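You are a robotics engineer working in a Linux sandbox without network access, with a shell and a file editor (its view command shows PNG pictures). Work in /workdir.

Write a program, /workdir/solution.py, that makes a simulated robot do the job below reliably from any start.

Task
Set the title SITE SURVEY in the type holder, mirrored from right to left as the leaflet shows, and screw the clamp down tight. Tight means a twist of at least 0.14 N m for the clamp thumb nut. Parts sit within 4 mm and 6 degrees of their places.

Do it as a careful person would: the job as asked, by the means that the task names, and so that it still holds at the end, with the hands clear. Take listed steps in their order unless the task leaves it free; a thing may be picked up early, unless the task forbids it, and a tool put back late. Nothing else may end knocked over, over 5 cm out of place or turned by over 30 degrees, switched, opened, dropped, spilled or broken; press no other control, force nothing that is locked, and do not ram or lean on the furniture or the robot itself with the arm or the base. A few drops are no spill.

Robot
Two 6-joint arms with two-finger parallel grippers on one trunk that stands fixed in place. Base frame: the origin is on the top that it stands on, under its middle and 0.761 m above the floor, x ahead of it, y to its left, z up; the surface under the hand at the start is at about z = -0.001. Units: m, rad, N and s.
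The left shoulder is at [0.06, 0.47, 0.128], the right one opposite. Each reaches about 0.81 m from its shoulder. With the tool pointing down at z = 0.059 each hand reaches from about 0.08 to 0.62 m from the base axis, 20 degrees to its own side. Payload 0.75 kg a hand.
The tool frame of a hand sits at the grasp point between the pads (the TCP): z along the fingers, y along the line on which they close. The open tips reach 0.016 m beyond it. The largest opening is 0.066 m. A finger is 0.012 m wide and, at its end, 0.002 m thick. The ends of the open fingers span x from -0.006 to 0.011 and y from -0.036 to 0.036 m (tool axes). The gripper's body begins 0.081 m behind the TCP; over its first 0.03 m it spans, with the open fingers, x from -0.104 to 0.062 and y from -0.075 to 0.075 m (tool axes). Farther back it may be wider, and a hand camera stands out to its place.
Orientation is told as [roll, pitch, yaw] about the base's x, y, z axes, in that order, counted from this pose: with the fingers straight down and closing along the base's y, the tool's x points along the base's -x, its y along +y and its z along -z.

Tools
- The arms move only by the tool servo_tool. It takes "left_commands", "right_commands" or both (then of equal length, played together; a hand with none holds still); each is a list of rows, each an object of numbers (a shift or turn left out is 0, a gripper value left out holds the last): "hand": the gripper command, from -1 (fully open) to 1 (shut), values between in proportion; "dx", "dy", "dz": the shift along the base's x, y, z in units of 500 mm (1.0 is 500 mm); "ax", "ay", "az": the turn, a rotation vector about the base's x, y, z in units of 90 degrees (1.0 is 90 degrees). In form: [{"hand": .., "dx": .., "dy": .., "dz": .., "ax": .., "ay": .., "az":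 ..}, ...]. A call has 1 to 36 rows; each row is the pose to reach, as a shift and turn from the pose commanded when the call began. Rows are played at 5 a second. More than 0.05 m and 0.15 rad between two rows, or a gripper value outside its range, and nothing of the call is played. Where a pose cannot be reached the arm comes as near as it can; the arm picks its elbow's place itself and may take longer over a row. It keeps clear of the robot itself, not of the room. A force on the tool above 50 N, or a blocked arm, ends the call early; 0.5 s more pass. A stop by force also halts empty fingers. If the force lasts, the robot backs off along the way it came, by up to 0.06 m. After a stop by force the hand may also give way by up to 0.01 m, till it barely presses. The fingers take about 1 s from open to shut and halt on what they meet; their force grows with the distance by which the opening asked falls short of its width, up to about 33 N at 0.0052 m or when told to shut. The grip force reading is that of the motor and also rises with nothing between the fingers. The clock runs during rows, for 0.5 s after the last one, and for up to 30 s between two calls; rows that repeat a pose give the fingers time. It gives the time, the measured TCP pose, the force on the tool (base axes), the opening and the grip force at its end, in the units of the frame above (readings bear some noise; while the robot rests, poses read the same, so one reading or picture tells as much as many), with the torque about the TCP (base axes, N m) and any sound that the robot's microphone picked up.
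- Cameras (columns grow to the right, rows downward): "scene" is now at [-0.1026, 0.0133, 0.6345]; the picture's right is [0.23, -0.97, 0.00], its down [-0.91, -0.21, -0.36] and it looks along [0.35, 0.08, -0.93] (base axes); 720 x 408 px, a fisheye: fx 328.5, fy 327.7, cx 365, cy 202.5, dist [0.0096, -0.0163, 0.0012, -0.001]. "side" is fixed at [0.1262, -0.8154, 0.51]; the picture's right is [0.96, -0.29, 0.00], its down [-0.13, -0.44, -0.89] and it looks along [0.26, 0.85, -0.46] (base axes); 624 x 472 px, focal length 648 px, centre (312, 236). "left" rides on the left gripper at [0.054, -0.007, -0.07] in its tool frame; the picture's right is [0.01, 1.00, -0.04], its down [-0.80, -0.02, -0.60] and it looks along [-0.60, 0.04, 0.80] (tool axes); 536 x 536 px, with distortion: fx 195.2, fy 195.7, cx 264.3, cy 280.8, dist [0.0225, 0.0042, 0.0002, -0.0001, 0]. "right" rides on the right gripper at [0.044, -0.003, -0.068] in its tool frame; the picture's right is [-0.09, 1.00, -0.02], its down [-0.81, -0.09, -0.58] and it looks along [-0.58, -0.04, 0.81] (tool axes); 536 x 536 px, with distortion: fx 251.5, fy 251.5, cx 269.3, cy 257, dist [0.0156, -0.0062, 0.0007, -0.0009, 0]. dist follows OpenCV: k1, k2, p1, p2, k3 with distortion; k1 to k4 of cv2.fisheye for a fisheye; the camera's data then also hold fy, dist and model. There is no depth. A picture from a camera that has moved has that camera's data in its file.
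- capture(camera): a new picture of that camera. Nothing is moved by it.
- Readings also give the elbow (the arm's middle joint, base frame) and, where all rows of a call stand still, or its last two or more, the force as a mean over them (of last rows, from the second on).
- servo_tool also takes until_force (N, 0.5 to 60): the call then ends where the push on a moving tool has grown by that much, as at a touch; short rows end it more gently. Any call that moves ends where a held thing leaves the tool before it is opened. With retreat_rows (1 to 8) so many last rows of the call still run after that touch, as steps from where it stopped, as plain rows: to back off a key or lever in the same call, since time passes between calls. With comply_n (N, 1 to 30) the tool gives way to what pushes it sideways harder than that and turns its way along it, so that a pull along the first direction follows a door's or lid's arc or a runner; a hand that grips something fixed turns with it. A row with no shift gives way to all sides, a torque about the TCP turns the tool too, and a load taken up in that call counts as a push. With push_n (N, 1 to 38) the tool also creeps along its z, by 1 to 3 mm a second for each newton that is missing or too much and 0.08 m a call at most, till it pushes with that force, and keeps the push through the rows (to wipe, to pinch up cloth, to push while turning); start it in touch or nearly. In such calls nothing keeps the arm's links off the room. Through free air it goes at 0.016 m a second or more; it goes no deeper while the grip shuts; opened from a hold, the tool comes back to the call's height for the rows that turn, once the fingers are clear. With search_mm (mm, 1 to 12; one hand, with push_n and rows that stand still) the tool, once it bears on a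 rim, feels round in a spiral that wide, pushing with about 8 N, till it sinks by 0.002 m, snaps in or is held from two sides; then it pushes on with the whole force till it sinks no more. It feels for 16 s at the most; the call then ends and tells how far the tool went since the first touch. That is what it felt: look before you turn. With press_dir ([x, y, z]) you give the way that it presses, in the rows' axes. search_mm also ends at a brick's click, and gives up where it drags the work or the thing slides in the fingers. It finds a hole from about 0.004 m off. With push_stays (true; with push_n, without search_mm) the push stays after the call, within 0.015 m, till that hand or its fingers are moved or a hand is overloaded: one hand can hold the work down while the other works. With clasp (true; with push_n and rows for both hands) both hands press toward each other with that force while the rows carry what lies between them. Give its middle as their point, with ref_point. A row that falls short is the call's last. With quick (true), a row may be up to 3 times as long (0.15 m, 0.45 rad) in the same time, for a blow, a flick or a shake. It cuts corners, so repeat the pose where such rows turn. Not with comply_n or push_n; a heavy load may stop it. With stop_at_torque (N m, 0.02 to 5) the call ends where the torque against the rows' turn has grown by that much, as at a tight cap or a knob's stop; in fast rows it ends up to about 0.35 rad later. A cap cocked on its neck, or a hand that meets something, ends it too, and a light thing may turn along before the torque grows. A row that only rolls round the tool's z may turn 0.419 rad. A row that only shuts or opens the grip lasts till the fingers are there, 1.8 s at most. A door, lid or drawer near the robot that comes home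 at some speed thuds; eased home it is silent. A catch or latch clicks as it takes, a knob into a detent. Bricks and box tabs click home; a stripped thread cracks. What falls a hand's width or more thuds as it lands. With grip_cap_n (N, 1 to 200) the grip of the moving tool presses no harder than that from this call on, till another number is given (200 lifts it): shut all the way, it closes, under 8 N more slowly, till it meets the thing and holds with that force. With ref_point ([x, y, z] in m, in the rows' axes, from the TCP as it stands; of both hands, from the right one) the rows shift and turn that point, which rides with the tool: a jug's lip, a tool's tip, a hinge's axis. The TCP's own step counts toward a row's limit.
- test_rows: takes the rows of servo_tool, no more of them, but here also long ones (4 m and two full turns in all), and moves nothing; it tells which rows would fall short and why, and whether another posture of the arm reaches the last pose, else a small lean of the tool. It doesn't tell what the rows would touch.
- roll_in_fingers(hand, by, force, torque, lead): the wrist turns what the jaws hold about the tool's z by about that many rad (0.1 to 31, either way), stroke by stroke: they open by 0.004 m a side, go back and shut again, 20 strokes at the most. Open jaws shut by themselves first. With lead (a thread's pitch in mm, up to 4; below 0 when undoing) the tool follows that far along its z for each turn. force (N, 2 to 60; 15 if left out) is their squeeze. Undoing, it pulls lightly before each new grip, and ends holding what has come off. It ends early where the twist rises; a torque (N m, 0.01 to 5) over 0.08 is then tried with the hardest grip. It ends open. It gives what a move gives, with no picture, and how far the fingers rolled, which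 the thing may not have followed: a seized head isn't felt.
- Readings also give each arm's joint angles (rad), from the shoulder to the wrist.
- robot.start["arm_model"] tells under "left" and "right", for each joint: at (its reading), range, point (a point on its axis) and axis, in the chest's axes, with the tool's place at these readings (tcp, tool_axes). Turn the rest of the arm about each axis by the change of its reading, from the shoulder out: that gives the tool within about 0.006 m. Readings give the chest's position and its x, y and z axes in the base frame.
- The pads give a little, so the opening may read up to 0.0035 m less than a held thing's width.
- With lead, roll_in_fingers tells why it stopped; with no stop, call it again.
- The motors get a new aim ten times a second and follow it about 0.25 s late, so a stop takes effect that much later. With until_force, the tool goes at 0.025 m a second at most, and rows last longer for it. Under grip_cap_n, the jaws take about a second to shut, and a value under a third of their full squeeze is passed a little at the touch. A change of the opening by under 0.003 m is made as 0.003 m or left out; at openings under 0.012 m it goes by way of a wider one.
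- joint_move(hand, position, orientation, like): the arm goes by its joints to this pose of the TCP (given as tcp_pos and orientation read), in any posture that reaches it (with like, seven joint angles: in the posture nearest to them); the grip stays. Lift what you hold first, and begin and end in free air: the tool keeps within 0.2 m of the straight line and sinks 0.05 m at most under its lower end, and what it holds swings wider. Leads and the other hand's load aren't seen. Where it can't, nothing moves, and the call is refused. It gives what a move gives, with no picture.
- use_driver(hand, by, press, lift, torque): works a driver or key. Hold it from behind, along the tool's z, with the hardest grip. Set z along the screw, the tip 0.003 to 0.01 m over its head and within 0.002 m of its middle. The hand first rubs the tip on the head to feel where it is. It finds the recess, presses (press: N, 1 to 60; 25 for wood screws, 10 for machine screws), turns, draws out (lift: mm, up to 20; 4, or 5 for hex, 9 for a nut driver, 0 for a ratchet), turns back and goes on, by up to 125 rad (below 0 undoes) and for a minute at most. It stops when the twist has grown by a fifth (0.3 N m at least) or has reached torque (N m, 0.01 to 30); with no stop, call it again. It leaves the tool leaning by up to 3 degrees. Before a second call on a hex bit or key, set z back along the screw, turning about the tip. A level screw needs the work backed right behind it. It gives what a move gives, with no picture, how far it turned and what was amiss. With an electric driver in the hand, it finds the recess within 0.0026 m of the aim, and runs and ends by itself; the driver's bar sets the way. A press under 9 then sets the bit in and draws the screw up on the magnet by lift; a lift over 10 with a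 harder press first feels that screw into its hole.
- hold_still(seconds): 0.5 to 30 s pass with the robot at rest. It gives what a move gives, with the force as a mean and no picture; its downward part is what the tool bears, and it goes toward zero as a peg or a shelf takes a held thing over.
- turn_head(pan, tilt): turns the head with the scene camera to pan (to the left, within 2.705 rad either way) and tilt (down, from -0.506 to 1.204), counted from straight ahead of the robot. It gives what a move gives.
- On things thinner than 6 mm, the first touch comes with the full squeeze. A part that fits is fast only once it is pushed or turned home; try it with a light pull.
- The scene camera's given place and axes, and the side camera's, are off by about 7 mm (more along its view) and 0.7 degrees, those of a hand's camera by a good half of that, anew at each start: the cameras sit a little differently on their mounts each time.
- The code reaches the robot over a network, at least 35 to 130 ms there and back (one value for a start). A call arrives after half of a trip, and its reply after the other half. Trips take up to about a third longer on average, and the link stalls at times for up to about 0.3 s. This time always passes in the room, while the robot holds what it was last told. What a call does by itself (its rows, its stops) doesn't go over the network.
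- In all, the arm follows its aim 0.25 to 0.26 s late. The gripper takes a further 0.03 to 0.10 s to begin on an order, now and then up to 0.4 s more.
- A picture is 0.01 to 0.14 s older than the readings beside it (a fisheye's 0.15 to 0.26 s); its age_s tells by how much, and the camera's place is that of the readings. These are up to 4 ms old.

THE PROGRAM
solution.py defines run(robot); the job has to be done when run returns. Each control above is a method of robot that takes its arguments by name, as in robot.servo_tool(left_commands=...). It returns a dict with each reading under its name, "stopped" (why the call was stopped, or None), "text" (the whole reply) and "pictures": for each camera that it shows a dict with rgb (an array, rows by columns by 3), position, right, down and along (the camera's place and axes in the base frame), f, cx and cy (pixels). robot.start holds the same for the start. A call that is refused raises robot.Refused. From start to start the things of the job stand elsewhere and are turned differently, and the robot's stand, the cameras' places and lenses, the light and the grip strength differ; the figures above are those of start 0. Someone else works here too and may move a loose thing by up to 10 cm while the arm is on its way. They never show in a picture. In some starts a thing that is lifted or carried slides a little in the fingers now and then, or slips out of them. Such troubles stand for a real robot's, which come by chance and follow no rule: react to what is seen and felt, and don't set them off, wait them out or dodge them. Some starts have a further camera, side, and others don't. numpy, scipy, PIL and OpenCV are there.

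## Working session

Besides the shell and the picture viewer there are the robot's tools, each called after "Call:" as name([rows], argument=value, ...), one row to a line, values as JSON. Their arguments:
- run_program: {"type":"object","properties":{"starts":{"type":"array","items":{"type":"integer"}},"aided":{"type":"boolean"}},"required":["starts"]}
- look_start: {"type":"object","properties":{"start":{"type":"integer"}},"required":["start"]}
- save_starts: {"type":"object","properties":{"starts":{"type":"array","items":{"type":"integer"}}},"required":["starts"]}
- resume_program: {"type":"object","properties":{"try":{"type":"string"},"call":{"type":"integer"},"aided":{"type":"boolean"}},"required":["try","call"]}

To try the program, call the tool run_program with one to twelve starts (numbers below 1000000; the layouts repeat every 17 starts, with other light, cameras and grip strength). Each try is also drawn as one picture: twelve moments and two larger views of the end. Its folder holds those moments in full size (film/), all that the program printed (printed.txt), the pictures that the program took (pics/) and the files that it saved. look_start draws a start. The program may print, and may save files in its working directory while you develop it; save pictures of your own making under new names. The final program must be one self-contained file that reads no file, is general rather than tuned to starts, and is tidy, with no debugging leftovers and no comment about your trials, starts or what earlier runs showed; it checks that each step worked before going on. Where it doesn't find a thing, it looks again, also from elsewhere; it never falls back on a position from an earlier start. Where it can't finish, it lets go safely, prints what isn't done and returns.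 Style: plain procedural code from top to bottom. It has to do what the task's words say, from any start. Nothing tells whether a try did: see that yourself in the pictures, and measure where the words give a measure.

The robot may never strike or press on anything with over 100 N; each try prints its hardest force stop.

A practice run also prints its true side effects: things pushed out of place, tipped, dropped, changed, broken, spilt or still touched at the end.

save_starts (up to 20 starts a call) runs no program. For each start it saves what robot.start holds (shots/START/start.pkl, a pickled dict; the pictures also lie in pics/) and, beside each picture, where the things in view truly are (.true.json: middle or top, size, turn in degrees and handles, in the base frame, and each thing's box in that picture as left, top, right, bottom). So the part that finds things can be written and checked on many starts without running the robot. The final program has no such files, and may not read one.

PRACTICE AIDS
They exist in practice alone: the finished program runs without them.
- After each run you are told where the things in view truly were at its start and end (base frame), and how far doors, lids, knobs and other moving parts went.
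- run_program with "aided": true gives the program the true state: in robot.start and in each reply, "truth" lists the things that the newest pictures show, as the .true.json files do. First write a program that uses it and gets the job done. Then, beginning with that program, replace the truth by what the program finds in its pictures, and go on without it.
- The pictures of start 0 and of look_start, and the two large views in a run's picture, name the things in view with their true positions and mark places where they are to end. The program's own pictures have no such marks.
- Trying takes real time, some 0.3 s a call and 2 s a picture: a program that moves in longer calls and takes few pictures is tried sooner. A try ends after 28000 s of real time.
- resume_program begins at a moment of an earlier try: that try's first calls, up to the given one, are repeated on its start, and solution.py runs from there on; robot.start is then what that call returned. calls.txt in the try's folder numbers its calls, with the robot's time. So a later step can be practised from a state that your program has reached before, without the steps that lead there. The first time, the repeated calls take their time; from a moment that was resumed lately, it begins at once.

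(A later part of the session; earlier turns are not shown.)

View /workdir/dev/end213.png

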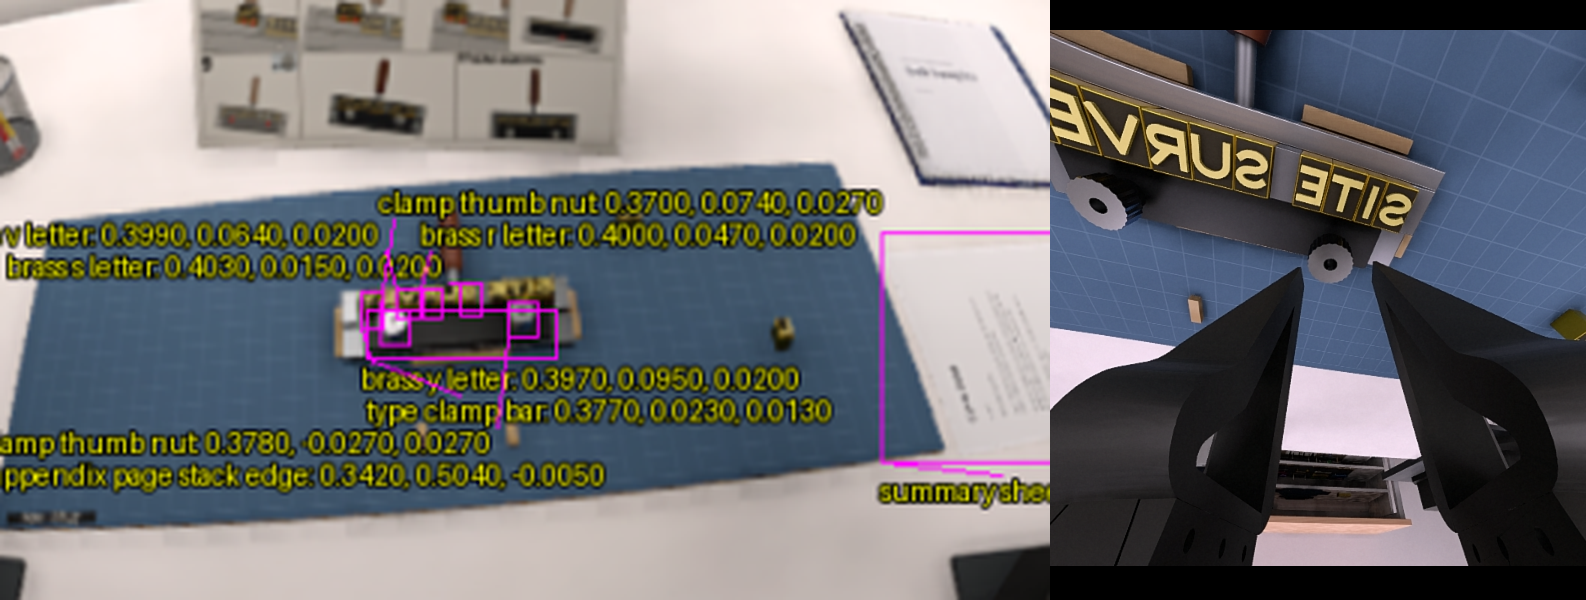

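Call:
run_program(starts=[220,31415,271828,500001,654321,800813,923456,999999])

```text
start 220: the program ran to its end; ended at 915 s after 674 calls; force stops 0; side effects: none; picture: runs/046_start220/film.png
truly, at the start (base frame, m): brass s letter middle [0.205, -0.118, 0.008], turned 78.0 degrees; brass i letter middle [0.285, 0.269, 0.008], turned 157.0 degrees; brass t letter middle [0.255, 0.236, 0.008], turned -46.0 degrees; brass e letter middle [0.228, 0.1, 0.008], turned 68.0 degrees; word spacer middle [0.513, 0.227, 0.006], turned -79.0 degrees; brass s letter middle [0.252, -0.182, 0.008], turned -152.0 degrees; brass u letter middle [0.47, 0.22, 0.008], turned 139.0 degrees; brass r letter middle [0.251, -0.098, 0.008], turned -6.0 degrees; brass v letter middle [0.384, 0.203, 0.008], turned -102.0 degrees; brass e letter middle [0.459, -0.266, 0.008], turned -13.0 degrees; brass y letter middle [0.412, 0.337, 0.008], turned 11.0 degrees; type clamp bar middle [0.279, 0.057, 0.007], turned 85.0 degrees; clamp thumb nut middle [0.309, 0.363, 0.007], turned 42.0 degrees; clamp thumb nut middle [0.342, -0.27, 0.007], turned 144.0 degrees; type holder middle [0.436, 0.044, 0.011], turned -95.0 degrees; brass a letter middle [0.468, -0.124, 0.008], turned -95.0 degrees
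truly, at the end (base frame, m): brass s letter middle [0.396, 0.037, 0.018], turned 85.0 degrees; brass i letter middle [0.391, -0.015, 0.018], turned -95.0 degrees; brass t letter middle [0.392, -0.003, 0.018], turned -95.0 degrees; brass e letter middle [0.394, 0.012, 0.018], turned -95.0 degrees; word spacer middle [0.395, 0.024, 0.016], turned -95.0 degrees; brass s letter middle [0.39, -0.027, 0.018], turned 85.0 degrees; brass u letter middle [0.397, 0.053, 0.018], turned -95.0 degrees; brass r letter middle [0.398, 0.069, 0.018], turned -95.0 degrees; brass v letter middle [0.4, 0.087, 0.018], turned -95.0 degrees; brass e letter middle [0.401, 0.102, 0.018], turned -95.0 degrees; brass y letter middle [0.402, 0.118, 0.018], turned -95.0 degrees; type clamp bar middle [0.37, 0.049, 0.011], turned -94.0 degrees; clamp thumb nut middle [0.372, 0.101, 0.025], turned 144.0 degrees; clamp thumb nut middle [0.363, -0.002, 0.025], turned 170.0 degrees; cover letter middle [0.287, -0.502, -0.008], its own corners [[0.168, -0.632, -0.009], [0.383, -0.65, -0.008], [0.406, -0.372, -0.008], [0.191, -0.354, -0.009]], 100% lying open; summary sheet middle [0.286, -0.501, -0.009], its own corners [[0.169, -0.633, -0.009], [0.384, -0.647, -0.009], [0.403, -0.369, -0.009], [0.187, -0.355, -0.009]], 100% lying open
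truly, parts that move: appendix page stack edge turns from 0 (shut) to 40 (open) degrees: 0 at the start, 0 to 0 on the way, 0 at the end; appendix page stack middle turns from 0 (shut) to 40 (open) degrees: -0 at the start, -0 to -0 on the way, -0 at the end
Looking again, because the part 'E' is no longer where it was
The title is set and both nuts are tight.

start 31415: the program ran to its end; ended at 791 s after 586 calls; force stops 0; side effects: none; picture: runs/046_start31415/film.png
truly, at the start (base frame, m): brass s letter middle [0.205, -0.118, 0.008], turned 78.0 degrees; brass i letter middle [0.285, 0.269, 0.008], turned 157.0 degrees; brass t letter middle [0.255, 0.236, 0.008], turned -46.0 degrees; brass e letter middle [0.228, 0.1, 0.008], turned 68.0 degrees; word spacer middle [0.513, 0.227, 0.006], turned -79.0 degrees; brass s letter middle [0.252, -0.182, 0.008], turned -152.0 degrees; brass u letter middle [0.47, 0.22, 0.008], turned 139.0 degrees; brass r letter middle [0.251, -0.098, 0.008], turned -6.0 degrees; brass v letter middle [0.384, 0.203, 0.008], turned -102.0 degrees; brass e letter middle [0.459, -0.266, 0.008], turned -13.0 degrees; brass y letter middle [0.412, 0.337, 0.008], turned 11.0 degrees; type clamp bar middle [0.279, 0.057, 0.007], turned 85.0 degrees; clamp thumb nut middle [0.309, 0.363, 0.007], turned 42.0 degrees; clamp thumb nut middle [0.342, -0.27, 0.007], turned 144.0 degrees; brass a letter middle [0.468, -0.124, 0.008], turned -95.0 degrees; brass l letter middle [0.319, -0.222, 0.008], turned -95.0 degrees
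truly, at the end (base frame, m): brass s letter middle [0.396, 0.037, 0.018], turned 85.0 degrees; brass i letter middle [0.391, -0.015, 0.018], turned -95.0 degrees; brass t letter middle [0.392, -0.003, 0.018], turned -95.0 degrees; brass e letter middle [0.394, 0.012, 0.018], turned -95.0 degrees; word spacer middle [0.395, 0.024, 0.016], turned -95.0 degrees; brass s letter middle [0.39, -0.027, 0.018], turned 85.0 degrees; brass u letter middle [0.397, 0.053, 0.018], turned -95.0 degrees; brass r letter middle [0.399, 0.069, 0.018], turned -95.0 degrees; brass v letter middle [0.4, 0.087, 0.018], turned -95.0 degrees; brass e letter middle [0.401, 0.104, 0.018], turned -96.0 degrees; brass y letter middle [0.403, 0.12, 0.018], turned -96.0 degrees; type clamp bar middle [0.37, 0.049, 0.011], turned -95.0 degrees; clamp thumb nut middle [0.372, 0.102, 0.025], turned 134.0 degrees; clamp thumb nut middle [0.363, -0.002, 0.025], turned 177.0 degrees; cover letter middle [0.287, -0.502, -0.008], its own corners [[0.168, -0.632, -0.009], [0.383, -0.65, -0.008], [0.406, -0.372, -0.008], [0.191, -0.354, -0.009]], 100% lying open; summary sheet middle [0.286, -0.501, -0.009], its own corners [[0.169, -0.633, -0.009], [0.384, -0.647, -0.009], [0.403, -0.369, -0.009], [0.187, -0.355, -0.009]], 100% lying open
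truly, parts that move: appendix page stack edge turns from 0 (shut) to 40 (open) degrees: 0 at the start, 0 to 0 on the way, 0 at the end; appendix page stack middle turns from 0 (shut) to 40 (open) degrees: -0 at the start, -0 to -0 on the way, -0 at the end
The title is set and both nuts are tight.

start 271828: the program ran to its end; ended at 795 s after 615 calls; force stops 0; side effects: none; picture: runs/046_start271828/film.png
truly, at the start (base frame, m): brass s letter middle [0.318, -0.273, 0.015], turned -117.0 degrees; brass i letter middle [0.162, 0.092, 0.01], turned -155.0 degrees; brass t letter middle [0.2, 0.288, 0.015], turned 152.0 degrees; brass e letter middle [0.211, -0.01, 0.015], turned 109.0 degrees; word spacer middle [0.236, 0.173, 0.013], turned 144.0 degrees; brass s letter middle [0.249, -0.241, 0.015], turned -75.0 degrees; brass u letter middle [0.263, 0.365, 0.015], turned 85.0 degrees; brass r letter middle [0.294, -0.195, 0.015], turned 41.0 degrees; brass v letter middle [0.151, 0.178, 0.01], turned -144.0 degrees; brass e letter middle [0.413, -0.208, 0.015], turned -36.0 degrees; brass y letter middle [0.42, 0.348, 0.015], turned -177.0 degrees; type clamp bar middle [0.253, 0.019, 0.014], turned 96.0 degrees; clamp thumb nut middle [0.232, 0.255, 0.014], turned -105.0 degrees; clamp thumb nut middle [0.355, -0.282, 0.014], turned -75.0 degrees; brass l letter middle [0.344, -0.243, 0.015], turned -84.0 degrees; brass a letter middle [0.469, -0.12, 0.015], turned -84.0 degrees
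truly, at the end (base frame, m): brass s letter middle [0.369, 0.022, 0.025], turned -84.0 degrees; brass i letter middle [0.374, -0.03, 0.025], turned -84.0 degrees; brass t letter middle [0.373, -0.017, 0.025], turned -84.0 degrees; brass e letter middle [0.362, 0.087, 0.025], turned -84.0 degrees; word spacer middle [0.37, 0.009, 0.023], turned -84.0 degrees; brass s letter middle [0.376, -0.042, 0.025], turned 96.0 degrees; brass u letter middle [0.367, 0.038, 0.025], turned -84.0 degrees; brass r letter middle [0.365, 0.054, 0.025], turned -84.0 degrees; brass v letter middle [0.363, 0.071, 0.025], turned -85.0 degrees; brass e letter middle [0.371, -0.003, 0.025], turned -84.0 degrees; brass y letter middle [0.36, 0.102, 0.025], turned -84.0 degrees; type clamp bar middle [0.342, 0.029, 0.018], turned -84.0 degrees; clamp thumb nut middle [0.334, 0.079, 0.031], turned -122.0 degrees; clamp thumb nut middle [0.345, -0.023, 0.031], turned 174.0 degrees; summary sheet middle [0.365, -0.527, -0.002], its own corners [[0.276, -0.679, -0.002], [0.49, -0.651, -0.001], [0.454, -0.374, -0.002], [0.24, -0.402, -0.002]], 100% lying open; cover letter middle [0.366, -0.527, -0.001], its own corners [[0.274, -0.678, -0.001], [0.489, -0.654, -0.001], [0.458, -0.377, -0.001], [0.243, -0.401, -0.002]], 100% lying open
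truly, parts that move: appendix page stack edge turns from 0 (shut) to 40 (open) degrees: 0 at the start, 0 to 0 on the way, 0 at the end; appendix page stack middle turns from 0 (shut) to 40 (open) degrees: -0 at the start, -0 to -0 on the way, -0 at the end
The title is set and both nuts are tight.

start 500001: the program ran to its end; ended at 1008 s after 746 calls; force stops 0; side effects: none; picture: runs/046_start500001/film.png
truly, at the start (base frame, m): brass s letter middle [0.286, -0.07, 0.016], turned -130.0 degrees; brass i letter middle [0.268, 0.369, 0.016], turned -49.0 degrees; brass t letter middle [0.212, 0.184, 0.016], turned 167.0 degrees; brass e letter middle [0.438, -0.133, 0.016], turned 149.0 degrees; word spacer middle [0.31, 0.231, 0.014], turned 19.0 degrees; brass s letter middle [0.422, -0.229, 0.016], turned 39.0 degrees; brass u letter middle [0.448, 0.216, 0.016], turned 9.0 degrees; brass r letter middle [0.173, 0.039, 0.011], turned 25.0 degrees; brass v letter middle [0.347, -0.065, 0.016], turned -56.0 degrees; brass e letter middle [0.41, -0.119, 0.016], turned 18.0 degrees; brass y letter middle [0.217, 0.043, 0.016], turned 31.0 degrees; type clamp bar middle [0.261, 0.072, 0.015], turned -98.0 degrees; clamp thumb nut middle [0.295, 0.183, 0.015], turned -84.0 degrees; clamp thumb nut middle [0.243, -0.171, 0.015], turned -56.0 degrees; brass l letter middle [0.316, -0.202, 0.016], turned -91.0 degrees; brass a letter middle [0.45, -0.099, 0.016], turned -91.0 degrees
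truly, at the end (base frame, m): brass s letter middle [0.371, 0.048, 0.026], turned -91.0 degrees; brass i letter middle [0.371, -0.002, 0.026], turned 89.0 degrees; brass t letter middle [0.371, 0.01, 0.026], turned -91.0 degrees; brass e letter middle [0.371, 0.024, 0.026], turned -91.0 degrees; word spacer middle [0.371, 0.036, 0.024], turned -91.0 degrees; brass s letter middle [0.37, -0.013, 0.026], turned 89.0 degrees; brass u letter middle [0.372, 0.063, 0.026], turned -91.0 degrees; brass r letter middle [0.372, 0.079, 0.026], turned -91.0 degrees; brass v letter middle [0.372, 0.095, 0.026], turned -91.0 degrees; brass e letter middle [0.372, 0.112, 0.026], turned -91.0 degrees; brass y letter middle [0.373, 0.127, 0.026], turned -91.0 degrees; type clamp bar middle [0.346, 0.058, 0.019], turned -91.0 degrees; clamp thumb nut middle [0.345, 0.107, 0.032], turned 39.0 degrees; clamp thumb nut middle [0.343, 0.009, 0.032], turned -79.0 degrees; cover letter middle [0.301, -0.497, 0.0], its own corners [[0.192, -0.635, 0.0], [0.408, -0.638, 0.0], [0.411, -0.359, 0.001], [0.195, -0.356, 0.0]], 100% lying open; summary sheet middle [0.3, -0.496, 0.0], its own corners [[0.193, -0.636, 0.0], [0.409, -0.635, 0.0], [0.407, -0.356, 0.0], [0.191, -0.357, 0.0]], 100% lying open
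truly, parts that move: appendix page stack edge turns from 0 (shut) to 40 (open) degrees: 0 at the start, 0 to 0 on the way, 0 at the end; appendix page stack middle turns from 0 (shut) to 40 (open) degrees: -0 at the start, -0 to -0 on the way, -0 at the end
Looking again, because the piece 'I' did not go into the channel
Looking again, because the left arm was stopped: stopped in row 5 (left hand): the held thing left the tool; the commanded pose is now the measured one
The title is set and both nuts are tight.

start 654321: the program ran to its end; ended at 1075 s after 793 calls; force stops 0; side effects: none; picture: runs/046_start654321/film.png
truly, at the start (base frame, m): brass s letter middle [0.456, -0.245, 0.013], turned -40.0 degrees; brass i letter middle [0.206, -0.058, 0.013], turned 168.0 degrees; brass t letter middle [0.217, -0.025, 0.013], turned 78.0 degrees; brass e letter middle [0.263, 0.149, 0.013], turned -102.0 degrees; word spacer middle [0.168, 0.121, 0.005], turned 119.0 degrees; brass s letter middle [0.249, -0.221, 0.013], turned -57.0 degrees; brass u letter middle [0.383, 0.296, 0.013], turned 108.0 degrees; brass r letter middle [0.408, -0.285, 0.013], turned -78.0 degrees; brass v letter middle [0.203, 0.262, 0.013], turned -99.0 degrees; brass e letter middle [0.388, -0.354, 0.013], turned 90.0 degrees; brass y letter middle [0.336, -0.14, 0.013], turned -142.0 degrees; type clamp bar middle [0.257, -0.015, 0.011], turned -87.0 degrees; clamp thumb nut middle [0.212, -0.179, 0.011], turned 149.0 degrees; clamp thumb nut middle [0.335, -0.308, 0.011], turned 108.0 degrees; type holder middle [0.404, -0.014, 0.016], turned -88.0 degrees; type job board middle [0.358, -0.016, 0.002], turned -88.0 degrees
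truly, at the end (base frame, m): brass s letter middle [0.367, -0.022, 0.022], turned -88.0 degrees; brass i letter middle [0.368, -0.074, 0.022], turned 91.0 degrees; brass t letter middle [0.368, -0.06, 0.022], turned -88.0 degrees; brass e letter middle [0.365, 0.04, 0.022], turned -88.0 degrees; word spacer middle [0.367, -0.034, 0.02], turned -88.0 degrees; brass s letter middle [0.369, -0.085, 0.022], turned 92.0 degrees; brass u letter middle [0.367, -0.007, 0.022], turned -88.0 degrees; brass r letter middle [0.366, 0.009, 0.022], turned -88.0 degrees; brass v letter middle [0.366, 0.025, 0.022], turned -88.0 degrees; brass e letter middle [0.368, -0.046, 0.022], turned -88.0 degrees; brass y letter middle [0.365, 0.055, 0.022], turned -88.0 degrees; type clamp bar middle [0.342, -0.015, 0.015], turned -88.0 degrees; clamp thumb nut middle [0.341, -0.064, 0.028], turned -46.0 degrees; clamp thumb nut middle [0.338, 0.034, 0.028], turned 86.0 degrees; appendix page stack edge middle [0.314, 0.474, -0.002], turned to 0.0 degrees (shut 0.0, open 40.0); appendix page stack middle middle [0.32, 0.525, -0.002], turned to -0.0 degrees (shut 0.0, open 40.0)
truly, parts that move: appendix page stack edge turns from 0 (shut) to 40 (open) degrees: 0 at the start, 0 to 0 on the way, 0 at the end; appendix page stack middle turns from 0 (shut) to 40 (open) degrees: -0 at the start, -0 to -0 on the way, -0 at the end
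Looking again, because the left arm was stopped: stopped in row 8 (left hand): the held thing left the tool; the commanded pose is now the measured one
Looking again, because the right arm was stopped: stopped in row 11 (right hand): the held thing left the tool; the commanded pose is now the measured one
The title is set and both nuts are tight.

start 800813: the program ran to its end; ended at 846 s after 633 calls; force stops 0; side effects: none; picture: runs/046_start800813/film.png
truly, at the start (base frame, m): brass s letter middle [0.193, 0.141, 0.013], turned -78.0 degrees; brass i letter middle [0.443, 0.196, 0.013], turned 76.0 degrees; brass t letter middle [0.248, 0.202, 0.013], turned -167.0 degrees; brass e letter middle [0.452, -0.218, 0.013], turned 157.0 degrees; word spacer middle [0.428, 0.281, 0.011], turned 29.0 degrees; brass s letter middle [0.456, -0.278, 0.013], turned -79.0 degrees; brass u letter middle [0.337, 0.217, 0.013], turned -36.0 degrees; brass r letter middle [0.319, -0.127, 0.013], turned -23.0 degrees; brass v letter middle [0.205, 0.102, 0.013], turned -150.0 degrees; brass e letter middle [0.217, -0.094, 0.013], turned -83.0 degrees; brass y letter middle [0.336, 0.312, 0.013], turned -11.0 degrees; type clamp bar middle [0.244, 0.026, 0.011], turned 71.0 degrees; clamp thumb nut middle [0.271, 0.342, 0.011], turned -101.0 degrees; clamp thumb nut middle [0.191, -0.164, 0.011], turned -180.0 degrees; type holder middle [0.396, 0.014, 0.016], turned -91.0 degrees; brass a letter middle [0.437, -0.144, 0.014], turned -91.0 degrees
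truly, at the end (base frame, m): brass s letter middle [0.359, 0.004, 0.022], turned 89.0 degrees; brass i letter middle [0.358, -0.045, 0.022], turned 89.0 degrees; brass t letter middle [0.358, -0.034, 0.022], turned -91.0 degrees; brass e letter middle [0.36, 0.067, 0.022], turned -91.0 degrees; word spacer middle [0.359, -0.008, 0.02], turned -91.0 degrees; brass s letter middle [0.358, -0.057, 0.022], turned 89.0 degrees; brass u letter middle [0.359, 0.02, 0.022], turned -91.0 degrees; brass r letter middle [0.36, 0.036, 0.022], turned -91.0 degrees; brass v letter middle [0.36, 0.052, 0.022], turned -91.0 degrees; brass e letter middle [0.358, -0.019, 0.022], turned -91.0 degrees; brass y letter middle [0.361, 0.082, 0.022], turned -91.0 degrees; type clamp bar middle [0.334, 0.015, 0.015], turned -91.0 degrees; clamp thumb nut middle [0.332, 0.064, 0.028], turned -166.0 degrees; clamp thumb nut middle [0.33, -0.035, 0.028], turned -117.0 degrees; cover letter middle [0.287, -0.54, -0.003], its own corners [[0.177, -0.678, -0.003], [0.393, -0.681, -0.003], [0.397, -0.402, -0.003], [0.181, -0.399, -0.004]], 100% lying open; summary sheet middle [0.286, -0.539, -0.004], its own corners [[0.178, -0.679, -0.004], [0.394, -0.678, -0.003], [0.394, -0.399, -0.004], [0.178, -0.4, -0.004]], 100% lying open
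truly, parts that move: appendix page stack edge turns from 0 (shut) to 40 (open) degrees: 0 at the start, 0 to 0 on the way, 0 at the end; appendix page stack middle turns from 0 (shut) to 40 (open) degrees: -0 at the start, -0 to -0 on the way, -0 at the end
Looking again, because the part 'E' is no longer where it was
The title is set and both nuts are tight.

start 923456: the program ran to its end; ended at 1006 s after 816 calls; force stops 0; side effects: none; picture: runs/046_start923456/film.png
truly, at the start (base frame, m): brass s letter middle [0.205, -0.118, 0.008], turned 78.0 degrees; brass i letter middle [0.285, 0.269, 0.008], turned 157.0 degrees; brass t letter middle [0.255, 0.236, 0.008], turned -46.0 degrees; brass e letter middle [0.228, 0.1, 0.008], turned 68.0 degrees; word spacer middle [0.513, 0.227, 0.006], turned -79.0 degrees; brass s letter middle [0.252, -0.182, 0.008], turned -152.0 degrees; brass u letter middle [0.47, 0.22, 0.008], turned 139.0 degrees; brass r letter middle [0.251, -0.098, 0.008], turned -6.0 degrees; brass v letter middle [0.384, 0.203, 0.008], turned -102.0 degrees; brass e letter middle [0.459, -0.266, 0.008], turned -13.0 degrees; brass y letter middle [0.412, 0.337, 0.008], turned 11.0 degrees; type clamp bar middle [0.279, 0.057, 0.007], turned 85.0 degrees; clamp thumb nut middle [0.309, 0.362, 0.007], turned 42.0 degrees; clamp thumb nut middle [0.342, -0.27, 0.007], turned 144.0 degrees; brass a letter middle [0.468, -0.124, 0.008], turned -95.0 degrees; brass l letter middle [0.319, -0.222, 0.008], turned -95.0 degrees
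truly, at the end (base frame, m): brass s letter middle [0.396, 0.037, 0.018], turned 85.0 degrees; brass i letter middle [0.392, -0.015, 0.018], turned -96.0 degrees; brass t letter middle [0.393, -0.003, 0.018], turned -95.0 degrees; brass e letter middle [0.394, 0.012, 0.018], turned -95.0 degrees; word spacer middle [0.395, 0.024, 0.016], turned -95.0 degrees; brass s letter middle [0.39, -0.027, 0.018], turned 85.0 degrees; brass u letter middle [0.398, 0.053, 0.018], turned -95.0 degrees; brass r letter middle [0.399, 0.07, 0.018], turned -95.0 degrees; brass v letter middle [0.4, 0.087, 0.018], turned -97.0 degrees; brass e letter middle [0.402, 0.104, 0.018], turned -95.0 degrees; brass y letter middle [0.403, 0.12, 0.018], turned -95.0 degrees; type clamp bar middle [0.371, 0.049, 0.011], turned -95.0 degrees; clamp thumb nut middle [0.372, 0.101, 0.025], turned 145.0 degrees; clamp thumb nut middle [0.363, -0.002, 0.025], turned -170.0 degrees; cover letter middle [0.287, -0.502, -0.008], its own corners [[0.168, -0.632, -0.009], [0.383, -0.65, -0.008], [0.406, -0.372, -0.008], [0.191, -0.354, -0.009]], 100% lying open; summary sheet middle [0.286, -0.501, -0.009], its own corners [[0.169, -0.633, -0.009], [0.384, -0.647, -0.009], [0.403, -0.369, -0.009], [0.187, -0.355, -0.009]], 100% lying open
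truly, parts that move: appendix page stack edge turns from 0 (shut) to 40 (open) degrees: 0 at the start, 0 to 0 on the way, 0 at the end; appendix page stack middle turns from 0 (shut) to 40 (open) degrees: -0 at the start, -0 to -0 on the way, -0 at the end
Looking again, because the left arm was stopped: stopped in row 5 (left hand): the held thing left the tool; the commanded pose is now the measured one
Looking again, because the part 'bar' did not go onto the stud
The title is set and both nuts are tight.

start 999999: the program ran to its end; ended at 927 s after 656 calls; force stops 0; side effects: none; picture: runs/046_start999999/film.png
truly, at the start (base frame, m): brass s letter middle [0.456, -0.245, 0.013], turned -40.0 degrees; brass i letter middle [0.206, -0.058, 0.013], turned 168.0 degrees; brass t letter middle [0.217, -0.025, 0.013], turned 78.0 degrees; brass e letter middle [0.263, 0.149, 0.013], turned -102.0 degrees; word spacer middle [0.168, 0.121, 0.005], turned 119.0 degrees; brass s letter middle [0.249, -0.221, 0.013], turned -57.0 degrees; brass u letter middle [0.383, 0.296, 0.013], turned 108.0 degrees; brass r letter middle [0.408, -0.285, 0.013], turned -78.0 degrees; brass v letter middle [0.203, 0.262, 0.013], turned -99.0 degrees; brass e letter middle [0.388, -0.354, 0.013], turned 90.0 degrees; brass y letter middle [0.336, -0.14, 0.013], turned -142.0 degrees; type clamp bar middle [0.257, -0.015, 0.011], turned -87.0 degrees; clamp thumb nut middle [0.212, -0.179, 0.011], turned 149.0 degrees; clamp thumb nut middle [0.335, -0.308, 0.011], turned 108.0 degrees; type holder middle [0.404, -0.014, 0.016], turned -88.0 degrees; brass l letter middle [0.324, -0.277, 0.013], turned -88.0 degrees
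truly, at the end (base frame, m): brass s letter middle [0.368, -0.025, 0.022], turned -88.0 degrees; brass i letter middle [0.369, -0.074, 0.022], turned 92.0 degrees; brass t letter middle [0.369, -0.063, 0.022], turned -88.0 degrees; brass e letter middle [0.366, 0.039, 0.022], turned -88.0 degrees; word spacer middle [0.368, -0.037, 0.02], turned -88.0 degrees; brass s letter middle [0.369, -0.086, 0.022], turned -89.0 degrees; brass u letter middle [0.367, -0.01, 0.022], turned -88.0 degrees; brass r letter middle [0.367, 0.006, 0.022], turned -89.0 degrees; brass v letter middle [0.367, 0.023, 0.022], turned -89.0 degrees; brass e letter middle [0.368, -0.049, 0.022], turned -88.0 degrees; brass y letter middle [0.366, 0.054, 0.022], turned -89.0 degrees; type clamp bar middle [0.343, -0.016, 0.015], turned -89.0 degrees; clamp thumb nut middle [0.341, -0.065, 0.028], turned -61.0 degrees; clamp thumb nut middle [0.339, 0.033, 0.028], turned 138.0 degrees; appendix page stack edge middle [0.314, 0.474, -0.002], turned to 0.0 degrees (shut 0.0, open 40.0); appendix page stack middle middle [0.32, 0.525, -0.002], turned to -0.0 degrees (shut 0.0, open 40.0)
truly, parts that move: appendix page stack edge turns from 0 (shut) to 40 (open) degrees: 0 at the start, 0 to 0 on the way, 0 at the end; appendix page stack middle turns from 0 (shut) to 40 (open) degrees: -0 at the start, -0 to -0 on the way, -0 at the end
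Looking again, because the part 'S' is no longer where it was
The title is set and both nuts are tight.
```

```bash
cd /workdir && cmp solution.py runs/046_start999999/solution.py && cmp solution.py runs/044_start204/solution.py && echo same; for p in "left the tool" "no longer where" "not stand|not read|did not go" "both nuts are tight"; do echo "$p: $(cat runs/04[456]_*/printed.txt | grep -c -E "$p") times in $(grep -l -E "$p" runs/04[456]_*/printed.txt | wc -l) tries"; done
```

```text
same
left the tool: 13 times in 8 tries
no longer where: 11 times in 11 tries
not stand|not read|did not go: 5 times in 5 tries
both nuts are tight: 24 times in 24 tries
```

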